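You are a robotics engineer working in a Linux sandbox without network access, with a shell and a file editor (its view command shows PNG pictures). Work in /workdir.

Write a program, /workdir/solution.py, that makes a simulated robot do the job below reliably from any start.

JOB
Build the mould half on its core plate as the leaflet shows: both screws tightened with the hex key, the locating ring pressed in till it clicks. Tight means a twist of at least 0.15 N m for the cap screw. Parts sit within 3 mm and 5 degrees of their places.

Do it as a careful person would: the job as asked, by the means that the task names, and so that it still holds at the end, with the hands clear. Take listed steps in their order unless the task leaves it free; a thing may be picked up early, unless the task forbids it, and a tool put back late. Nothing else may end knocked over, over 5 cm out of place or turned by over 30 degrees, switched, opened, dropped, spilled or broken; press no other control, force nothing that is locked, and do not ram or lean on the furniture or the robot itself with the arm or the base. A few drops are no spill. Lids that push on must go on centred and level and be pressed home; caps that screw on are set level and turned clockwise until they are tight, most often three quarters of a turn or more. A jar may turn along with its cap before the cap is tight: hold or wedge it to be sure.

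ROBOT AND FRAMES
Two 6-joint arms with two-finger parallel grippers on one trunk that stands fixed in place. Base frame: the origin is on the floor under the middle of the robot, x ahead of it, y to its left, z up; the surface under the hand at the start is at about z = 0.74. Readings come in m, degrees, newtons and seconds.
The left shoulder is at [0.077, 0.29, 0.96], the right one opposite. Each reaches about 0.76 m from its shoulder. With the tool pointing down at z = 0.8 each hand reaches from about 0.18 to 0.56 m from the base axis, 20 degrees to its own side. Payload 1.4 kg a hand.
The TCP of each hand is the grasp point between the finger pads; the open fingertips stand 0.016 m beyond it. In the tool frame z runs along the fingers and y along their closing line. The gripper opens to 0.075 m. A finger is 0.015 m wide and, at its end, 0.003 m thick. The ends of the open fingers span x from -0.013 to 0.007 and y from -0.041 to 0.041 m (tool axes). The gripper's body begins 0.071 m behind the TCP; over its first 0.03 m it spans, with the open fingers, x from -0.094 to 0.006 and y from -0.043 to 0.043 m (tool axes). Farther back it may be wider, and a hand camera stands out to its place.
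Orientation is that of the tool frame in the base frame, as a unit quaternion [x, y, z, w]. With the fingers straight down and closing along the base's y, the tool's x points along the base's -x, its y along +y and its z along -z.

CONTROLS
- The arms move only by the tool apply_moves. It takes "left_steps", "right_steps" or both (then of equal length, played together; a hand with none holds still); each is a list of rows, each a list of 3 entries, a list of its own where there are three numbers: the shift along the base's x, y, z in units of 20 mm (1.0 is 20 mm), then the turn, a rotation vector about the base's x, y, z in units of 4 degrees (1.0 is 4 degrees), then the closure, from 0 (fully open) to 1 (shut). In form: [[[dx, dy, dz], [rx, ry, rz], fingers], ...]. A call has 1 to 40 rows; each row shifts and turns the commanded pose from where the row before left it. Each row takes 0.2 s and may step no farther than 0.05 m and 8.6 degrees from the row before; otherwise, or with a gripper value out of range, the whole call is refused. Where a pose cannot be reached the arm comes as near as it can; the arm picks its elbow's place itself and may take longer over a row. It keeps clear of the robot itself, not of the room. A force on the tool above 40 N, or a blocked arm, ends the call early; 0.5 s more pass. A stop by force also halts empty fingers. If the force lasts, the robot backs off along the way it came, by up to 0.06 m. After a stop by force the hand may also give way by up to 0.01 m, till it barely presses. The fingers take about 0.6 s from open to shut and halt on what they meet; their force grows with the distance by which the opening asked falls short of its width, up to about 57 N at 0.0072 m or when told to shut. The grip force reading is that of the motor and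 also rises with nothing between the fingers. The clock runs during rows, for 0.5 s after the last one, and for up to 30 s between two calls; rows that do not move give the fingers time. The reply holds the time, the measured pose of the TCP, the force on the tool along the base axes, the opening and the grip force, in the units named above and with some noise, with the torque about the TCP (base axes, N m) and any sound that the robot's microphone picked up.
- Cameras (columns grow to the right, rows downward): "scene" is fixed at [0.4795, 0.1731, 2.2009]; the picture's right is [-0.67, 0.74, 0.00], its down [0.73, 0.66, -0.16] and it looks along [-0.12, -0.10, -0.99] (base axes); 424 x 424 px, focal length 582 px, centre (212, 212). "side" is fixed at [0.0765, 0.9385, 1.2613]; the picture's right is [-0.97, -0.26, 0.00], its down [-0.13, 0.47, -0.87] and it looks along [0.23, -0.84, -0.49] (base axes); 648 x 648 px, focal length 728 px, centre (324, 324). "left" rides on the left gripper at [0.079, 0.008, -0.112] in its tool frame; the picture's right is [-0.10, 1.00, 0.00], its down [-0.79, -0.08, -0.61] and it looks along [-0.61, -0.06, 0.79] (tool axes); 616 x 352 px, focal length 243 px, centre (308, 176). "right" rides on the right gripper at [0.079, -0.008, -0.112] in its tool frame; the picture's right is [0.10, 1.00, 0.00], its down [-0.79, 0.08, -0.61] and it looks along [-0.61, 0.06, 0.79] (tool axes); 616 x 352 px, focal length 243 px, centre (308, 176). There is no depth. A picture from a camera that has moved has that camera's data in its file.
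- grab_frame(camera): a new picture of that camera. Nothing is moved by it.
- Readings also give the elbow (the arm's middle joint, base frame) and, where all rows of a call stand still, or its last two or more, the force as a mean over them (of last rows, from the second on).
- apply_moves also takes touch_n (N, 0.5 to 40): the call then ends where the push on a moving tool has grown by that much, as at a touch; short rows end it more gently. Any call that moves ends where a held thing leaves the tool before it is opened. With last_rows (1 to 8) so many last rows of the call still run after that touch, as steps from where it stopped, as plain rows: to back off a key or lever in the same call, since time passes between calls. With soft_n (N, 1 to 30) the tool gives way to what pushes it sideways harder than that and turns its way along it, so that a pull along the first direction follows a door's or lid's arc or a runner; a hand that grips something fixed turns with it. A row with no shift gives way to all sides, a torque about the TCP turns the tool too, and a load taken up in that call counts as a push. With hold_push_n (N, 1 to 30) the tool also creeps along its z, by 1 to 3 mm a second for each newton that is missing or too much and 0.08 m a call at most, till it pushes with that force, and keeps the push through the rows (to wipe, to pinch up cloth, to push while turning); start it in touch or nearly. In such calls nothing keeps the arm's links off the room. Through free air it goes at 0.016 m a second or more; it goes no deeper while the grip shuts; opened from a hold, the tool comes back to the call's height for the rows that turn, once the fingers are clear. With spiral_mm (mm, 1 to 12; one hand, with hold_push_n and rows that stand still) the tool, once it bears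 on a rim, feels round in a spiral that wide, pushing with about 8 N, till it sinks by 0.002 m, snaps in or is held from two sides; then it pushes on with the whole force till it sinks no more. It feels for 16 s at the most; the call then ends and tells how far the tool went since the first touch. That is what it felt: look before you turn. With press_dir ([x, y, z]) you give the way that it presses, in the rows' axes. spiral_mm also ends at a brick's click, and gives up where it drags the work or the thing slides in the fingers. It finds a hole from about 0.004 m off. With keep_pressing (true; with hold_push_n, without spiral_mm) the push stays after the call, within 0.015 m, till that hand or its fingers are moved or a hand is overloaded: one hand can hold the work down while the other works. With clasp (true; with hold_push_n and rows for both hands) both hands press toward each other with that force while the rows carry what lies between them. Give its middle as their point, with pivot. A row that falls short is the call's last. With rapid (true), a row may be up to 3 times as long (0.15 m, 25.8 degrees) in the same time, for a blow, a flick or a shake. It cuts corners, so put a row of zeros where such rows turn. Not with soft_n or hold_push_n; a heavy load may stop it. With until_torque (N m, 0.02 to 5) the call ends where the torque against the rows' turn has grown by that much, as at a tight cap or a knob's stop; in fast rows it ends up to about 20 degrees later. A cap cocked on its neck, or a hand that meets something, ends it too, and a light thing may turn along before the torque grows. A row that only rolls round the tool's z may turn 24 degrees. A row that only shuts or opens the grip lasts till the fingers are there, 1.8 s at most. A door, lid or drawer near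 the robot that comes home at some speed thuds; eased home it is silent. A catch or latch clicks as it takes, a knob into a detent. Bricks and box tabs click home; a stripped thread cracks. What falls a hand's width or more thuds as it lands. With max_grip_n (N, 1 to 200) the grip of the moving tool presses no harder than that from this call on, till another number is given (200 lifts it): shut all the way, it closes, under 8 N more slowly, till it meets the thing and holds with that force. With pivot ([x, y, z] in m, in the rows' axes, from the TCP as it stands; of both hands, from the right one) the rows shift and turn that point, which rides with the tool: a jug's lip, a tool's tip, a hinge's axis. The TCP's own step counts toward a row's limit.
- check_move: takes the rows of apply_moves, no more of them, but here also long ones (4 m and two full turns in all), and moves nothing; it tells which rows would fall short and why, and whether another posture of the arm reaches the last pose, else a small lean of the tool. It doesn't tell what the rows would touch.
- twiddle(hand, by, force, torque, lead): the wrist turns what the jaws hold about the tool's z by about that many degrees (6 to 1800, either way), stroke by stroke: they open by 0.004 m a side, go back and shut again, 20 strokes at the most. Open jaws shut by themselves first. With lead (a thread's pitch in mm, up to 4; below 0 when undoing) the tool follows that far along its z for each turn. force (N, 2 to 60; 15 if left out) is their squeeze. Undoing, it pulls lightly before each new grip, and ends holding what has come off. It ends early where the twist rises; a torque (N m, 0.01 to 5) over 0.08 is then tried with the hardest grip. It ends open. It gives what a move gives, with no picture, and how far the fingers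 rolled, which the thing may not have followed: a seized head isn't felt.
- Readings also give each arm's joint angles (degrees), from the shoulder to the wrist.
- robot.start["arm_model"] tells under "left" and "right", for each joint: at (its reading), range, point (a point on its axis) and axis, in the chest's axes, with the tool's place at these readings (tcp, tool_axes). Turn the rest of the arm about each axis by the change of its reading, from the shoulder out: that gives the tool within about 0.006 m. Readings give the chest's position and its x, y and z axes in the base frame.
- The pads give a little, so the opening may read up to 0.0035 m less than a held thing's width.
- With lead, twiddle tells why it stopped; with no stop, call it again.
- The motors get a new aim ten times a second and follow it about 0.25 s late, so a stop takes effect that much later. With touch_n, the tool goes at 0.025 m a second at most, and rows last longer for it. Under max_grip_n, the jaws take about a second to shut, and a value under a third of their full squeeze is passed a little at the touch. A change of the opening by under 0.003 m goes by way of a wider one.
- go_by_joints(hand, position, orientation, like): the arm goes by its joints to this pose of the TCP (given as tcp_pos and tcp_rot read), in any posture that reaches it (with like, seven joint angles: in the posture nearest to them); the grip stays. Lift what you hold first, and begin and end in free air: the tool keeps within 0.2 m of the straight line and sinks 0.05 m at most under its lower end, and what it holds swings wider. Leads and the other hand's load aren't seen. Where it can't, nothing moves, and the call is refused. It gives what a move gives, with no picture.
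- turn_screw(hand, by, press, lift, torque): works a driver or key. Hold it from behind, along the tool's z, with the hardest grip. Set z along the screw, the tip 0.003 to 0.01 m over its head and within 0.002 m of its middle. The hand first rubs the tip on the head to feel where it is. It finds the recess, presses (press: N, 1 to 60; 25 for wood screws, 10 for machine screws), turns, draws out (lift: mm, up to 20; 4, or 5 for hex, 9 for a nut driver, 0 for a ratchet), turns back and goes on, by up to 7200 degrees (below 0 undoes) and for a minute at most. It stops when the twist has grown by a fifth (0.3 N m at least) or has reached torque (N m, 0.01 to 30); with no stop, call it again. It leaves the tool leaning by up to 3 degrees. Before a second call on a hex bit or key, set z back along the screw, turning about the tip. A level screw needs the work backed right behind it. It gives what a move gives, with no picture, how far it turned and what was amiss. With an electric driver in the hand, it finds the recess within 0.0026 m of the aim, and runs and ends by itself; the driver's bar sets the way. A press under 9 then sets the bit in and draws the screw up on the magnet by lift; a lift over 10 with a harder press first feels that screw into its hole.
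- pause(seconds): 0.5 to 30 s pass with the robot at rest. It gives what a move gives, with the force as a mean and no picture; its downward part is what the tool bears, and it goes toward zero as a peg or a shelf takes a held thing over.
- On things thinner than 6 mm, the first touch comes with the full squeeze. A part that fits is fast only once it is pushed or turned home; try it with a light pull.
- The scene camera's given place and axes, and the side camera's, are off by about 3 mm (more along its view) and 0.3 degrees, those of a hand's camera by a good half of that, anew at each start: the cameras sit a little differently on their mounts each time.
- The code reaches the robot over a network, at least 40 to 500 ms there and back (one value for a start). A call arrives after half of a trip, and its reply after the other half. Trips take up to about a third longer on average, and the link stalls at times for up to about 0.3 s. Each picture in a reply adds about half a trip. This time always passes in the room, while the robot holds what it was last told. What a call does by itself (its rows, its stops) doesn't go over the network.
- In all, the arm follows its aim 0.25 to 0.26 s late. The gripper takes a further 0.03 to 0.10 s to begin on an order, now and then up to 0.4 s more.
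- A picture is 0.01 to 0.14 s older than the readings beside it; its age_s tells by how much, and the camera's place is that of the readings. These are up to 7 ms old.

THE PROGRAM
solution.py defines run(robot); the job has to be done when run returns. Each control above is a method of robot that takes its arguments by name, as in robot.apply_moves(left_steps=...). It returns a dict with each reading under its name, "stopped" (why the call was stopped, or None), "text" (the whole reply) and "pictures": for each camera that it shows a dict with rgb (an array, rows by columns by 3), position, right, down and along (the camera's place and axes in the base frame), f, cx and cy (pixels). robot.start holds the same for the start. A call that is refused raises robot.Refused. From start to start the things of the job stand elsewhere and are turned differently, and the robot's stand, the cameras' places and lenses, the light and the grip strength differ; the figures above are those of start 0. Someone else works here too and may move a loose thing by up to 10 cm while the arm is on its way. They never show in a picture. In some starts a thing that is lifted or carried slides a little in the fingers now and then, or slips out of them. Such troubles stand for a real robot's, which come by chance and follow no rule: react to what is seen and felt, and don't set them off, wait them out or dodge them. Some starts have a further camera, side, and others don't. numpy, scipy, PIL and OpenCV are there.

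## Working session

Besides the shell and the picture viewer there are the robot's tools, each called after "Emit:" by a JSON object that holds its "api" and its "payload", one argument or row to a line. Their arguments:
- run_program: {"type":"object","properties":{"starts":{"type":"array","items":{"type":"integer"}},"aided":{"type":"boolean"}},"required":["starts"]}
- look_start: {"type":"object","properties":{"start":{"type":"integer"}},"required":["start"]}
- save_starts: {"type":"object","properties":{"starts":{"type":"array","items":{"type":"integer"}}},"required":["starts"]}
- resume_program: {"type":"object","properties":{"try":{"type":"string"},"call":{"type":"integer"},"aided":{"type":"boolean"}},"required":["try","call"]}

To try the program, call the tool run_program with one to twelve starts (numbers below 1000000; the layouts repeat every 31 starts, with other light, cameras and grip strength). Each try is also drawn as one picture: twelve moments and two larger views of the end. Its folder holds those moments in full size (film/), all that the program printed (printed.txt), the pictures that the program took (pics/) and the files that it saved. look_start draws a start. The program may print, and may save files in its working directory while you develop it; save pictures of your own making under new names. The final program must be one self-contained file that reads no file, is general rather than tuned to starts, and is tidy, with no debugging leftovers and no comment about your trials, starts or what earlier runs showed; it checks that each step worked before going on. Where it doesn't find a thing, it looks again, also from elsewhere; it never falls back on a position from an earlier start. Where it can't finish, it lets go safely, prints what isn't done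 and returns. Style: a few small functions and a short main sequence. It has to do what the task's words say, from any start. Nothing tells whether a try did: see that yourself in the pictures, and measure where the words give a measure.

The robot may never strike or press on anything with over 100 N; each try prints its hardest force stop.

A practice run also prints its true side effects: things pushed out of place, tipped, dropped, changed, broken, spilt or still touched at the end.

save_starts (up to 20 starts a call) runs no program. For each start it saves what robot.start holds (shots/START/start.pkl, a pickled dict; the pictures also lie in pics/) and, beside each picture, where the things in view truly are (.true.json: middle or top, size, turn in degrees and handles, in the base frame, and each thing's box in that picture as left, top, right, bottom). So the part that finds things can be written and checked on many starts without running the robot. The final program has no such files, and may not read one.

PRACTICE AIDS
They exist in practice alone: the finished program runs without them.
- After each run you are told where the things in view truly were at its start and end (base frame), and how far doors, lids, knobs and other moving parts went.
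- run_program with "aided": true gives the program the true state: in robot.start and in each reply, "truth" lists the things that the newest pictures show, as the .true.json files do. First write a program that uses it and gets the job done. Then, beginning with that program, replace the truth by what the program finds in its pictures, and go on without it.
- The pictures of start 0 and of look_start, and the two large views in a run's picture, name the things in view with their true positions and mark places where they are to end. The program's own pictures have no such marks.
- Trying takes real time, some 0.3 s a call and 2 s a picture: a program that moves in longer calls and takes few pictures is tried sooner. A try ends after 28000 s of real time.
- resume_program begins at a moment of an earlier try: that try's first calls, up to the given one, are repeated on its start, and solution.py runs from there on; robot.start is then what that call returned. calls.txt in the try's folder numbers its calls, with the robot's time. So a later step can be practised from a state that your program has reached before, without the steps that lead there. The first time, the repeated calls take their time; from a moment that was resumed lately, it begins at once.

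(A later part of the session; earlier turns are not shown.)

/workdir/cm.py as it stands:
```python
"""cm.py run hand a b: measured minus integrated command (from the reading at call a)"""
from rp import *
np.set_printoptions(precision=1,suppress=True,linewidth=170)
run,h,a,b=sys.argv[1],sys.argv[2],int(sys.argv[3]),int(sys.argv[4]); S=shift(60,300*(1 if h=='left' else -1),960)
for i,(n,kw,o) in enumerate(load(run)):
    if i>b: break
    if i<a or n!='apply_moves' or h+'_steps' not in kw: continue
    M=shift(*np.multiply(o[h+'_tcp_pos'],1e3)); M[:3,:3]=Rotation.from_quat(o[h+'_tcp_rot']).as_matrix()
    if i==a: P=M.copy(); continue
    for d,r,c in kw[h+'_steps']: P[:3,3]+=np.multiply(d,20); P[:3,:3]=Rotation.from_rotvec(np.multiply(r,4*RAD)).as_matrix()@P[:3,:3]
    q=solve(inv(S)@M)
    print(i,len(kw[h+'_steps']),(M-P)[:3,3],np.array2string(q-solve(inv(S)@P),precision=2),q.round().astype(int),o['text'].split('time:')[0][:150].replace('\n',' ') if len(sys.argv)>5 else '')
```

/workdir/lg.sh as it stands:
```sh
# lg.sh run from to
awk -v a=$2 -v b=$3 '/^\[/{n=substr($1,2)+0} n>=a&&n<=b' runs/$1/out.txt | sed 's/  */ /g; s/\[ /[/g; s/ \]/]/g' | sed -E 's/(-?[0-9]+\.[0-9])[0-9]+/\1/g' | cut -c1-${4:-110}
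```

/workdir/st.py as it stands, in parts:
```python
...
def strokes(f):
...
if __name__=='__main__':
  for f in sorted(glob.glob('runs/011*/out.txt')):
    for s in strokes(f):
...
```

```bash
cd /workdir; grep -h HEARD runs/011*/out.txt | awk '{print $3}' | sort | uniq -c; grep -c OVERTWIST runs/011*/out.txt | grep -v ":0"; python - <<'EOF'
from st import *
for f in sorted(glob.glob('runs/011*/out.txt')):
    S=strokes(f)
    if not S: continue
    m=np.array([t[2][2] for s in S for t in s['T'][:2] if not any(x[3] for x in s['T']) and len(s['T'])<=2])
    stops=[(s['n'],len(s['T']),s['tight'],round(s['T'][-1][2][2],2)) for s in S if any(t[3] for t in s['T']) or len(s['T'])>2]
    print(f[14:-8],len(m),'free Mz q',np.quantile(m,[.01,.5,.99]).round(2).tolist(),str(stops).replace('np.float64','')[:200])
EOF
grep -h "torque grew" runs/011_start13/out.txt | head -2 | sed 's/.*stopped/stopped/'; sh lg.sh 011_start18 780 830 130
```

```text
      4 snap
      2 thud
runs/011_start10/out.txt:1
runs/011_start13/out.txt:1
10 433 free Mz q [0.0, 0.05, 0.1] [(1861, 3, True, (0.32)), (2571, 17, True, (0.57))]
12 341 free Mz q [-0.02, 0.04, 0.11] [(1599, 11, False, (0.24)), (1614, 3, True, (0.34)), (2551, 9, True, (0.33))]
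13 272 free Mz q [-0.01, 0.05, 0.1] [(695, 4, True, (0.36)), (1498, 11, False, (0.06)), (1513, 19, True, (0.89))]
16 291 free Mz q [-0.02, 0.05, 0.09] [(641, 5, True, (0.36)), (1503, 5, True, (0.34))]
18 57 free Mz q [-0.0, 0.04, 0.08] []
23 446 free Mz q [-0.01, 0.05, 0.1] [(1481, 4, True, (0.46))]
29 194 free Mz q [-0.01, 0.04, 0.1] []
4 410 free Mz q [-0.02, 0.04, 0.09] [(551, 3, True, (0.56))]
5 176 free Mz q [-0.01, 0.04, 0.17] []
6 817 free Mz q [-0.02, 0.05, 0.1] []
stopped in row 11 (right hand): the torque grew by the amount asked; the commanded pose is now the measured one
stopped in row 17 (right hand): the torque grew by the amount asked; the commanded pose is now the measured one
[783] line 5 [1.9 -11.3 0.7 -1.0 -0.4 0.5]
[785] TROUBLE
the right arm was stopped in row 1 (right hand): the force on the tool passed its limit at 42 N (the readings are from after the s
[787] PRICE 1011.9
[801] LOST core insert [0.1 1. 2.9]
[801] found core insert [536.8 -67.0 740.] [0. 0. 1.] [0.8 1. 4.2]
[801] TROUBLE
the hex key cannot be lined up
[801] === STEP 8 free_hands t=1726
[813] line 4 [0.3 1.0 1.6 -0.1 -0.2 0.]
[814] sink to 23 [-0.5 2.1 25.2 0.4 0.1 0.0]
[815] sink to 0 [0.0 17.6 24.2 3.6 0.0 -0.1]
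[816] wiggled [0.2 0.8 24.6 0.1 -0.2 -0.1]
[817] sink to -0 [-0.2 15.3 24.1 3.0 -0.0 -0.1]
[818] wiggled [-1.1 1.0 24.3 0.1 -0.1 0.1]
[819] sink to -1 [-0.0 15.9 23.9 3.3 -0.0 -0.1]
[820] wiggled [-2.1 2.8 25.0 0.5 -0.1 0.2]
[821] sink to 0 [-0.9 18.1 23.9 3.7 -0.1 -0.0]
[822] wiggled [-0.9 1.4 24.3 0.4 -0.3 0.3]
[826] hold True [0.9 0.9 1.7] [0.0 -4.2 -0.0 -3.1 -0.0 -0.0]
```

```bash
cd /workdir; grep -n "TROUBLE" -A1 runs/011_start18/out.txt | cut -c1-330 | grep -v "^--"; sh lg.sh 011_start18 745 786 120 | grep -v "jolt"; python cm.py 011_start18 right 780 790
```

```text
280:[617] TROUBLE
281-the hex key does not find its way into the screw
313:[671] TROUBLE
314-the hex key does not go in
345:[717] TROUBLE
346-the hex key does not go in
381:[771] TROUBLE
382-the hex key does not go in
387:[785] TROUBLE
388-the right arm was stopped in row 1 (right hand): the force on the tool passed its limit at 42 N (the readings are from after the stop); the commanded pose is now the measured one
392:[801] TROUBLE
393-the hex key cannot be lined up
432:[867] TROUBLE
433-the hex key does not go in
[745] wiggled [-0.3 1.2 26.1 0.2 -0.2 0.0]
[746] sink to 21 [-1.2 4.3 27.2 0.9 -0.0 -0.1]
[747] wiggled [0.7 -1.2 25.9 -0.0 -0.3 0.2]
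[748] sink to 21 [-0.4 2.4 26.6 0.5 -0.0 -0.1]
[749] wiggled [0.7 -0.3 26.1 -0.0 -0.1 -0.0]
[759] line 3 [0.6 -0.6 -1.1 -0.0 -0.1 -0.1]
[760] sink to 23 [0.1 2.2 26.1 0.4 0. 0.0]
[761] wiggled [0.0 1.0 25.5 0.1 -0.1 0.1]
[762] sink to 21 [0.4 4.6 26.2 0.9 0.0 -0.0]
[763] wiggled [0.2 -0.3 25.8 -0.0 -0.2 0.0]
[764] sink to 21 [0.0 3.9 26.1 0.7 -0.0 -0.0]
[765] wiggled [-0.0 1.0 25.9 0.4 -0.1 0.4]
[766] sink to 21 [-0.0 3.1 26.7 0.6 0.0 0.0]
[767] wiggled [0.9 1.0 25.8 0.0 0.0 0.0]
[768] sink to 21 [-0.4 4.2 26.5 0.6 0.1 -0.0]
[769] wiggled [1.2 -0.7 25.5 -0.0 -0.2 0.4]
[771] TROUBLE
the hex key does not go in
[771] PRICE 1011.9
[773] hold True [0.8 0.9 1.0] [-0.0 2.9 0.0 2.2 -0.0 0.0]
[775] hold True [0.8 0.9 0.4] [0.0 0.9 -0.0 0.6 -0.0 -0.0]
[783] line 5 [1.9 -11.3 0.7 -1.0 -0.4 0.5]
[785] TROUBLE
the right arm was stopped in row 1 (right hand): the force on the tool passed its limit at 42 N (the readings are from a
782 11 [0.7 0.8 9.1] [ 0.15 -0.82 -0.1   1.18  1.09 -0.34] [ 69  58  90  36  50 -80] 
784 8 [-0.6  1.  34.8] [ 0.69 -3.58 -0.14  5.66  3.11  0.54] [ 69  59  88  37  51 -78] 
785 1 [ 0.1  2.5 67.2] [ 1.28 -6.25 -1.5  12.5   6.36  1.89] [ 69  59  88  40  52 -78] 
786 1 [ 0.7  6.9 64.4] [ 1.29 -6.28 -1.43 10.56  5.61  1.86] [ 69  59  88  38  52 -78] 
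787 12 [-0.3  3.5 53.6] [ 1.17 -4.29 -2.71 10.12  5.11  1.54] [ 69  52  90  43  51 -79] 
788 22 [ 0.7  5.8 56.9] [ 1.44 -4.82 -2.57 11.74  3.6   3.27] [ 45  61  84  56  43 -53] 
790 11 [ 3.  10.1 64.2] [ 1.54 -5.71 -2.88 12.64  3.16  3.16] [ 45  63  81  60  44 -53] 
```

View /workdir/runs/011_start18/film.png

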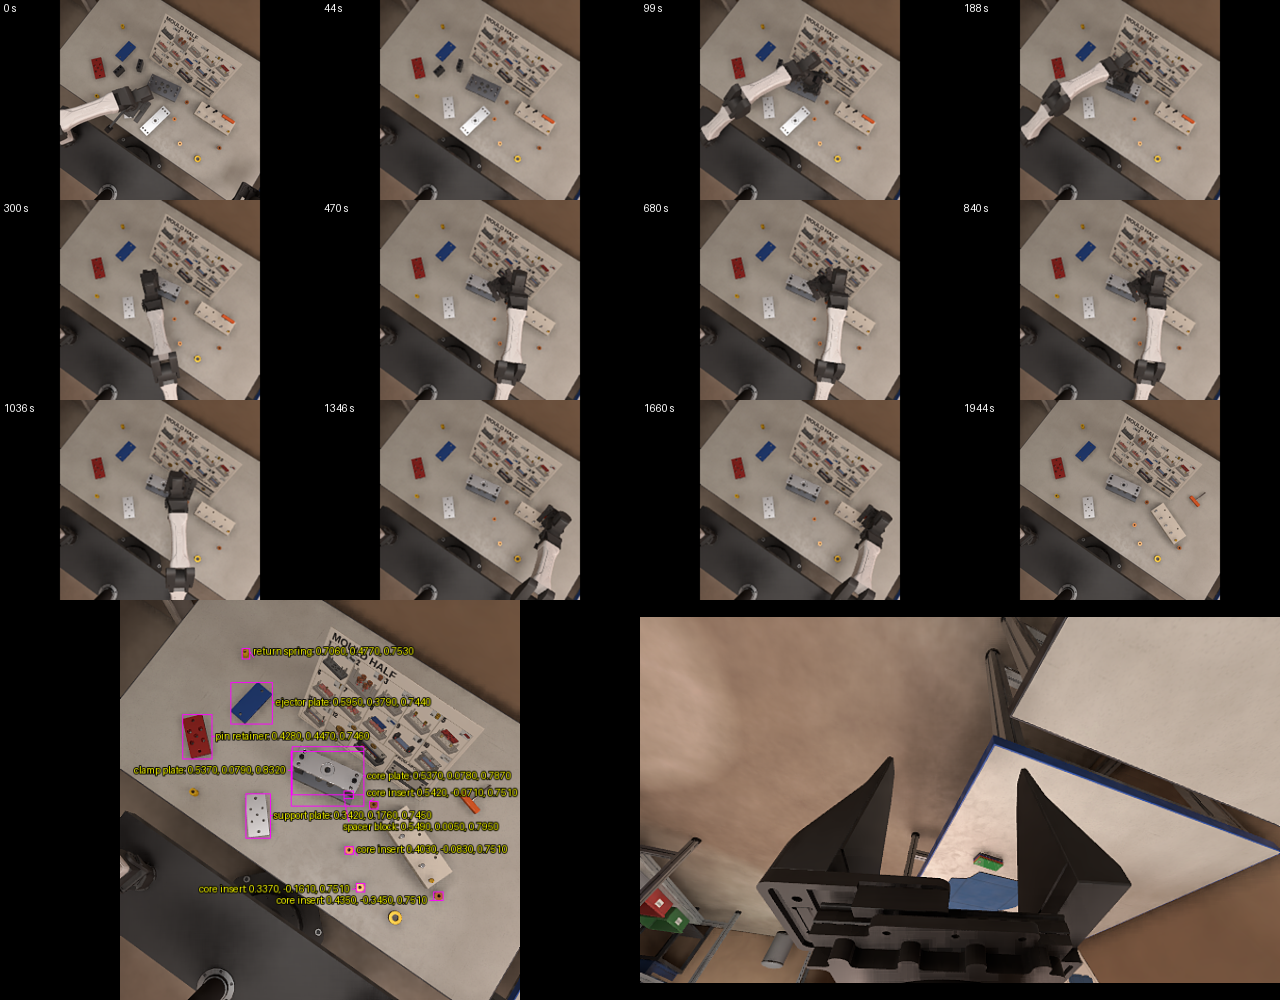

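```bash
cd /workdir; echo 12; sh lg.sh 011_start12 53 165 100 | grep -v "sink\|wiggled"; echo 5; sh lg.sh 011_start5 51 93 100; echo 20; sh lg.sh 011_start20 1 143 100 | uniq | awk '!s[$0]++'
```

```text
12
[53] found spacer block [363.4 -603.9 740.] [0. 0. 1.] [0.3 1. 3.1]
[53] === STEP 2 install spacer block t=102
[53] plan spacer block left tilt 0 x 0 w 56 price 3.7 take 0.1 use 2.4 
[56] LOST support plate [0.2 0.8 8.5]
[56] found support plate [387.4 268.1 740.0] [0. 0. 1.] [0.9 0.8 0.]
[61] width 55.6 [-0.3 -0.7 -1.0 0.0 0.2 0.2]
[62] SLIP [428.6 437.6 768.8] stopped in row 6 (left hand): the held thing left the tool; the comman
[62] TROUBLE
the spacer block slipped out of the fingers
[64] LOST return spring [0.1 1. 0.0]
[66] found spacer block [528.1 268.5 740.] [0. 0. 1.] [0.9 1. 0.3]
[66] found return spring [484.0 370.6 740.] [0. 0. 1.] [0.9 1. 0.0]
[66] plan spacer block left tilt 30 x 0 w 56 price 3.8 take 0.8 use 2.4 
[72] width 55.7 [0.2 -0.4 -0.9 0.1 -0.2 0.1]
[74] hold True [0.9 0.8 25.1] [-0.7 0.3 -1.5 0.2 0.1 0.1]
[82] line 3 [0.0 -1.0 -0.6 -0.1 -0.2 0.0]
[91] left True [0.8 0.9 1.9] [-0.1 -0. 0.0 0.1 0.0 0.0]
[91] === STEP 3 install spacer block t=177
[91] plan spacer block right tilt 38 x 0 w 56 price 3.6 take 1.3 use 2.2 
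[94] LOST spacer block [0.3 0.7 23.4]
[94] confirm False [0.3 0.7 23.4] [-0. -0. -0. -0. 0. -0.]
the spacer block is not where it was
[100] found spacer block [426.6 437.4 740.] [0. 0. 1.] [0.8 1. 0.0]
[100] plan spacer block left tilt 38 x 0 w 56 price 6.2 take 2.6 use 2.2 
[108] width 55.9 [0.3 -0.8 -1.1 -0. -0.1 -0.2]
[114] LOST locating ring [0.2 0.6 0.2]
[124] TROUBLE
the spacer block cannot be lined up
[135] left True [0.9 0.7 0.2] [-2.3 0.1 0. -0. 0. -0.1]
[135] plan spacer block right tilt 38 x 0 w 56 price 3.5 take 1.3 use 2.2 
[138] LOST rack [0.1 0.9 9.0]
[138] LOST core insert [0.0 1. 1.2]
[138] LOST core insert [0.0 1. 0.0]
[138] LOST spacer block [0.2 0.8 19.0]
[138] revisit spacer block core plate False [0.1 0.9 5.7]
[138] found spacer block [438.3 -69.7 740.] [0. 0. 1.] [0.8 1. 37.1]
[138] found core insert [394.2 -177.5 740.] [0. 0. 1.] [0.8 1. 2.0]
[138] confirm True [0.8 1. 37.1] [9.3 5.0 0.0 -0.0 -0.0 179.9]
the spacer block is not where it was
[138] plan spacer block right tilt 38 x 0 w 56 price 4.1 take 1.8 use 2.3 
[140] confirm True [0.8 0.8 32.4] [-0.5 -0.8 0.0 0.0 -0.0 -0.0]
[142] confirm True [0.9 1. 48.9] [-1.0 -0.3 0.0 0.0 -0.0 0.1]
[144] width 55.7 [0.1 -1.1 -2.2 -0.4 0.0 -0.0]
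[146] hold True [0.9 0.8 35.6] [-1.1 0.5 2.0 0.7 -0.3 0.4]
[148] hold True [0.9 0.8 8.2] [-0.7 -0.0 0.4 0.0 0.1 -0.0]
[165] left True [0.8 0.6 24.3] [0.2 0.9 0.6 -0.4 1.0 -2.0]
[165] === STEP 4 install clamp plate t=350
[165] plan clamp plate left tilt -12 x 0 w 56 price 2.4 take 0.7 use 1.6 
5
[51] left True [0.9 0.7 0.5] [0.0 -0.0 0.0 0. -0.1 0.2]
[51] === STEP 3 install spacer block t=126
[51] plan spacer block left tilt 30 x 0 w 56 price 3.1 take 1.2 use 0.7 
[59] width 55.7 [-2.2 0.6 -0.5 0.2 0.4 0.0]
[61] hold True [0.9 0.8 0.6] [-0.4 0.0 0.2 -0.0 0.7 0.2]
[62] SLIP [457.3 243.0 855.7] stopped in row 7 (left hand): the held thing left the tool; the comman
[62] TROUBLE
the spacer block slipped out of the fingers
[64] revisit spacer block core plate None None
[66] found spacer block [435.0 279.3 740.] [0. 0. 1.] [0.9 1. 0.8]
[66] plan spacer block left tilt 30 x 0 w 56 price 3.3 take 1.4 use 0.7 
[74] width 55.8 [-0.3 1.1 -2.0 0.3 0.2 -0.0]
[81] sink to 63 [1.2 -0.6 64.2 0.2 -0.3 -0.1]
[82] sink to 39 [1.0 -0.9 41.4 0.5 -0.2 -0.2]
[83] sink to 16 [1.2 -0.4 19.2 0.5 -0.3 -0.1]
[84] sink to -1 [1.8 -1.0 13.0 0.4 -0.4 0.0]
[85] wiggled [0.1 -0.0 9.3 -0.0 -0.2 -0.1]
[86] sink to -1 [0.7 0.0 5.7 0.2 -0.6 -0.0]
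[87] wiggled [-0.0 0.4 5.7 0.1 -0.4 -0.0]
[88] sink to -1 [1.0 0.0 5.9 0.3 -0.7 -0.1]
[89] wiggled [-0.2 0.7 5.8 0.1 -0.2 -0.1]
[93] left True [0.8 0.8 2.6] [0.2 0.2 0.0 0.1 -0.1 -0.3]
[93] === STEP 4 install clamp plate t=220
[93] plan clamp plate left tilt 20 x 0 w 56 price 1.5 take 0.9 use 0.4 
20
[1] found leaflet [659.4 340.9 738.] [0. 0. 1.] None
[1] found core plate [544.5 -33.2 740.] [0. 0. 1.] [0.8 1. 0.2]
[1] found rack [506.6 -219.6 740.] [0. 0. 1.] [0.6 1. 1.3]
[1] found clamp plate [401.3 -53.7 740.] [0. 0. 1.] [0.7 1. 0.0]
[1] found pin retainer [389.5 285.7 740.] [0. 0. 1.] [0.7 1. 1.1]
[1] found ejector plate [556.0 224.7 740.] [0. 0. 1.] [0.7 1. 0.6]
[1] found support plate [407.3 155.0 740.] [0. 0. 1.] [0.7 1. 0.1]
[1] found spacer block [436.7 373.7 740.] [0. 0. 1.] [0.6 1. 1.0]
[1] found locating ring [413.1 -294.1 740.] [0. 0. 1.] [0.8 1. 0.0]
[1] found core insert [780.4 -277.3 740.] [0. 0. 1.] [0.8 1. 0.5]
[1] found core insert [317.7 -479.5 740.] [0. 0. 1.] [0.8 1. 0.3]
[1] found core insert [347.8 -274.7 740.] [0. 0. 1.] [0.7 1. 0.5]
[1] found core insert [381.0 -195.2 740.] [0. 0. 1.] [0.6 1. 0.5]
[1] found return spring [332.2 405.0 740.] [0. 0. 1.] [0.7 1. 0.1]
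[1] found return spring [316.4 25.4 740.] [0. 0. 1.] [0.6 1. 0.0]
[117] found spacer block [250.0 -32.9 740.] [0. 0. 1.] [0.5 1. 0.0]
[117] === STEP 2 install spacer block t=202
[117] plan spacer block left tilt 38 x 0 w 24 price 9.6 take 3.5 use 6.2 
[123] width 23.5 [-0.6 -1.1 -1.4 -0.0 -0.0 0.1]
[125] hold True [0.8 0.7 2.2] [-0.8 0.2 0.6 -0.1 0.7 0.1]
[130] sink to 63 [-0.1 0.2 62.3 -0.0 0.0 0.0]
[131] sink to 37 [0.0 -0.4 38.0 0.0 0.0 -0.0]
[132] sink to 13 [0.8 -0.4 15.5 0.2 -0.0 -0.0]
[136] left True [0.7 0.5 1.7] [-0.1 0.2 0.2 0.1 -0.1 0.2]
[136] === STEP 3 install spacer block t=235
[136] plan spacer block right tilt 20 x 0 w 56 price 4.3 take 1.9 use 1.6 
[139] LOST spacer block [0.0 0.9 0.2]
[139] confirm False [0.0 0.9 0.2] [-0.0 0.0 -0. -0. -0. 0.]
the spacer block is not where it was
[143] found spacer block [203.4 185.6 768.] [-0.2 -0.9 0.] [0.5 0.5 0.0]
[143] TROUBLE
no arm can bring the spacer block to its place
[143] === STEP 4 free_hands t=256
[143] === STEP 5 park_arms t=256
Not done: fitting the spacer block, fitting the clamp plate, fitting the cap screw, fitting the cap 
END calls 144 real 205 cpu 44
```

```bash
cd /workdir; echo 25; sh lg.sh 011_start25 87 144 110 | awk '!s[$0]++' | grep -v sink; echo 23; sh lg.sh 011_start23 57 168 100 | grep -v "sink"; echo 10;  sh lg.sh 011_start10 2607 2640 100; echo 13; sh lg.sh 011_start13 1560 1600 100; echo 4; sh lg.sh 011_start4 2025 2054 100
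```

```text
25
[87] left True [0.8 0.9 1.0] [0.1 -0.0 0.2 0.1 0.1 -0.1]
[87] === STEP 3 install spacer block t=189
[87] plan spacer block left tilt 0 x 0 w 56 price 8.3 take 0.3 use 0.7 RELAY [287.6 50.2 740.]
[95] width 55.7 [-1.8 0.0 -1.2 0.0 0.4 -0.0]
[108] left True [0.8 1. 0.4] [0.0 0.0 0.0 0. 0.0 -0.0]
[108] plan spacer block right tilt 0 x 0 w 56 price 0.8 take 0.1 use 0.7 
[115] width 55.6 [-0.4 -0.2 -2. -0.0 0.1 -0.1]
[129] left True [0.8 0.9 0.9] [0.0 0.1 0.0 -0.2 0.2 0.4]
[129] === STEP 4 install clamp plate t=276
[129] plan clamp plate right tilt 38 x -40 w 56 price 56.6 take 49.0 use 0.1 
[138] width 0.1 [-0.5 0.7 24.0 -0.0 0.5 -0.3]
[140] TROUBLE
the fingers missed the clamp plate
[144] found clamp plate [230.3 -79.3 740.0] [-0.0 0.0 1.] [0.9 1. 0.2]
[144] TROUBLE
no arm reaches the clamp plate
[144] === STEP 5 free_hands t=300
[144] === STEP 6 park_arms t=300
Not done: fitting the clamp plate, fitting the cap screw, fitting the cap screw, tightening a cap screw, tight
END calls 145 real 201 cpu 17
23
[57] found core insert [401.6 -157.1 740.] [0. 0. 1.] [0.8 1. 1.3]
[57] === STEP 2 install spacer block t=99
[57] plan spacer block left tilt 64 x 0 w 24 price 13.5 take 3.9 use 6.8 
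[60] LOST spacer block [0.1 0.6 2.3]
[60] confirm False [0.1 0.6 2.3] [-0.5 0.5 0. 0. -0. 0.0]
the spacer block is not where it was
[64] found spacer block [612.1 485.1 768.] [0.8 0.5 0.] [0.5 1. 11.3]
[64] plan spacer block left tilt 135 x 0 w 24 price 33.1 take 4.4 use 6.8 RELAY [422.6 -33.7 768.]
[66] confirm True [0.6 0.3 26.3] [-1.1 -0.0 -2.4 -0.0 -0.2 -0.0]
[68] LOST spacer block [0.0 0.7 0.0]
[68] confirm False [0.0 0.7 0.0] [0.1 0. -0.1 -0. 0.0 0.]
the spacer block is not where it was
[70] found spacer block [625.9 502.9 740.] [0. 0. 1.] [0.9 1. 0.1]
[70] plan spacer block left tilt 64 x 0 w 24 price 13.6 take 3.9 use 6.8 
[72] jolt spacer block [9.4 -3.1 1.1 0.0 0.0 -0.6] [0.1 0.9]
[72] confirm True [0.9 0.6 9.2] [9.7 -2.4 0.0 0. -0.0 -0.6]
[74] confirm True [0.5 0.8 32.7] [-0.4 -0.6 0.1 0.0 -0. 0.0]
[76] width 23.8 [-1.3 3.2 0.4 -0.0 0.2 0.3]
[78] hold True [0.8 0.9 0.2] [-0.0 1.4 0.6 0.1 0.0 0.0]
[92] left True [0.7 0.5 11.1] [0.0 0.0 0.9 -0.1 -0.1 0.1]
[92] === STEP 3 install spacer block t=160
[92] plan spacer block left tilt 30 x 0 w 56 price 2.4 take 0.8 use 1.6 
[94] LOST return spring [0.2 1. 0.1]
[94] jolt spacer block [-1.0 14.3 0.9 -0.0 0.0 0.0] [0.3 0.9]
[94] found return spring [567.2 296.7 740.] [0. 0. 1.] [0.8 1. 0.4]
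[94] confirm True [0.9 0.7 10.0] [-0.4 14.2 0.0 -0.0 0.0 0.]
the spacer block is not where it was
[94] plan spacer block left tilt 30 x 0 w 56 price 2.5 take 0.9 use 1.6 
[96] LOST return spring [0.2 1. 0.3]
[96] found return spring [566.9 299.6 740.] [0. 0. 1.] [0.9 1. 0.4]
[96] confirm True [0.9 0.8 40.1] [0.6 1.9 -0.0 0.0 0.0 -0.1]
[98] LOST ejector plate [0.3 0.5 3.2]
[102] width 55.8 [-0.3 0.2 -0.3 0.2 0.1 0.]
[119] left True [0.8 0.9 0.8] [-0.0 0.1 0.1 0.1 -0.0 -0.2]
[119] === STEP 4 install clamp plate t=206
[119] plan clamp plate left tilt 38 x 0 w 56 price 6.4 take 4.7 use 1.8 
[129] width 55.9 [-0.0 -0.3 0.0 -0.2 0.1 0.0]
[133] jolt clamp plate [-0.1 0.1 -6.7 -0.3 0.1 -0.0] [0.1 0.8]
[133] hold True [0.8 0.8 3.2] [-0.0 0.1 -6.7 -0.3 0.2 -0.1]
[134] SLIP [565.5 65.3 849.4] stopped in row 10 (left hand): the held thing left the tool; the comma
[134] TROUBLE
the clamp plate slipped out of the fingers
[136] revisit clamp plate core plate True [0.5 0.8 31.8]
[142] touch [2.4 -0.1 3.6]
[143] press 5 [2.2 0.7 2.1] [-0.7, -0.1, 7.6]
[146] pressed False [0.2 -0.6 90.1]
[146] plan clamp plate left tilt 38 x 0 w 56 price 3.6 take 1.9 use 1.8 
[148] confirm False [0.3 0.6 1.1] [0.0 -0.0 -0.0 -0. 0. 0.]
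[150] confirm False [0.2 0.8 1.1] [0.0 -0.0 -0. 0. 0. 0.]
[152] width 56.1 [-1.4 -2.7 -0.5 -0.3 0.2 -0.2]
[154] hold True [0.6 0.9 16.1] [-2.1 0.2 3.7 0.6 0.0 0.7]
[162] line 3 [-0.4 -0.8 -0.3 -0.0 0.2 0.0]
[168] left True [0.8 0.6 3.1] [0.1 -0.3 -0.2 -0.1 -0.4 0.0]
[168] === STEP 5 install cap screw t=285
[168] plan cap screw right tilt 45 x 0 w 12 price 4.2 take 1.6 use 2.4 
10
[2607] left True [0.7 0.6 7.8] [0.0 0.3 0.1 -1.3 -0.5 0.1]
[2607] === STEP 10 install locating ring t=6252
[2607] plan locating ring right tilt 38 x 0 w 36 price 4.3 take 1.5 use 2.8 
[2609] confirm True [0.8 1. 22.2] [1.4 0.9 0.2 0. -0.0 -1.0]
[2613] width 34.6 [0.9 1.2 0.6 0.3 -0.3 0.1]
[2615] hold True [0.6 0.7 3.3] [0.8 0.0 0.5 0.4 -0.8 -0.0]
[2617] hold True [0.5 0.7 0.5] [-0.1 0. 0.0 0.0 -0.0 -0.0]
[2620] sink to 4 [-0.0 -0.5 6.4 -0.0 -0.3 0.0]
[2624] left False [0.2 0.7 3.9] [0. 0. 0. 0. 0. 0.]
[2626] peered False [0.2 0.7 1.1] [0. 0. 0. 0. 0. 0.]
[2628] peered False [0.2 0.7 1.6] [0. 0. 0. 0. 0. 0.]
[2630] LOST core plate [0.3 0.6 9.]
[2630] found core plate [558.7 -28.6 740.] [0. 0. 1.] [0.5 1. 0.4]
[2632] revisit locating ring core plate False [0.2 0.7 0.6]
[2634] found locating ring [559.8 -30.2 839.] [0. 0. 1.] None
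[2634] plan locating ring right tilt 38 x 0 w 36 price 4.2 take 1.4 use 2.8 
[2636] LOST locating ring [0.4 1. 0.2]
[2636] revisit locating ring core plate False [0.1 0.7 11.8]
[2636] confirm False [0.1 0.7 11.8] [0. 0. 0. 0. 0. -0.]
the locating ring is not where it was
[2638] revisit locating ring core plate False [0.1 0.7 0.5]
[2640] revisit locating ring core plate False [0.2 0.7 0.9]
13
[1563] sink to 4 [0.7 -0.3 4.6 -0.0 -0.1 -0.0]
[1567] jolt locating ring [-0.5 -0.2 3.1 0.3 0.1 -0.0] [0.6 0.7]
[1567] left True [0.7 1. 1.9] [-0.2 -0.1 2.5 0.3 0.1 -0.0]
[1567] === STEP 11 press_ring t=4339
[1571] LOST support plate [0.5 1. 8.3]
[1571] LOST core insert [0.1 0.7 0.3]
[1571] found support plate [434.4 123.8 741.1] [-0. -0. 1.] [0.9 1. 0.0]
[1571] found core insert [554.1 82.8 740.] [0. 0. 1.] [0.9 1. 0.1]
[1573] touch [-0.0 -0.4 -0.0]
[1574] HEARD snap
[1574] press 10 [-0.9 -0.1 -2.0] [0.1, -0.3, 11.2]
[1577] pressed True [0.3 0.1 98.6]
[1583] touch [-0.5 0.8 -2.4]
[1584] press 16 [-1.6 0.5 -5.2] [2.1, -0.4, 15.9]
[1587] pressed True [0.1 0.0 95.9]
[1593] touch [0.1 0.1 -0.7]
[1594] press 22 [-2.2 0.4 -3.9] [-0.7, -1.3, 23.0]
[1597] pressed True [0.1 0.4 97.1]
[1597] TROUBLE
the locating ring does not click
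4
[2027] down [-0.2 1.1 0.2 0.1 0.2 -0.0]
[2028] turned 60 [-0.5 2.1 0.8 0.3 0.3 -59.7] [0.3, -0.7, 0.6] [0.0, 0.0, 0.0] 
[2029] turned 195 [0.0 0.5 0.0 -0.4 -0.5 165.1] [1.3, -0.2, 3.5] [-0.0, -0.0, 0.0] 
[2029] STROKE 41 0 felt [0.7 4. -1.6] tip [-0.5 2.1 0.8] screw [-73.9 -1.9 22.7] False
[2030] turned 190 [-0.9 1.4 0.3 -0.0 -0.5 169.9] [2.7, 2.5, 0.5] [0.0, 0.0, -0.0] 
[2033] down [-0.6 0.9 1.2 0.1 0.0 -0.1]
[2034] turned 60 [-0.6 1.6 -0.4 0.4 0.2 -60.2] [3.8, 3.1, 4.2] [-0.0, 0.0, 0.0] 
[2035] turned 195 [1.5 0.9 0.7 -0.2 -0.8 164.9] [-0.5, -0.7, 1.4] [0.0, -0.0, 0.0] 
[2035] STROKE 42 0 felt [0.5 4. -0.9] tip [-0.6 1.6 -0.4] screw [-73.9 -1.9 22.7] False
[2036] turned 190 [-1.3 0.3 1.3 0.0 -0.6 169.4] [4.1, 3.5, 0.0] [0.0, -0.0, -0.0] 
[2038] TROUBLE
the cap screw does not get tight
[2040] PRICE 2019.4
[2040] route 7 11100.0
[2040] TROUBLE
the right arm finds no clear way
[2040] PRICE 2016.3
[2040] route 7 11098.0
[2040] TROUBLE
the right arm finds no clear way
[2040] === STEP 9 free_hands t=5623
[2046] sink to 23 [-0.5 2.9 28.4 0.4 0.0 0.]
[2047] wiggled [1.0 0.2 26.5 -0.0 -0.1 0.0]
[2048] sink to 22 [0.6 0.2 23.1 -0.0 0. -0.1]
[2049] sink to -1 [0.5 0.5 0.4 0.0 0.1 -0.4]
[2053] left True [1. 1. 1.6] [-0.0 0.0 -0.1 -0.3 -0.6 -0.2]
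[2053] === STEP 10 park_arms t=5654
Not done: tightening a cap screw, putting the hex key back, fitting the locating ring, pressing the 
END calls 2054 real 5356 cpu 47
```

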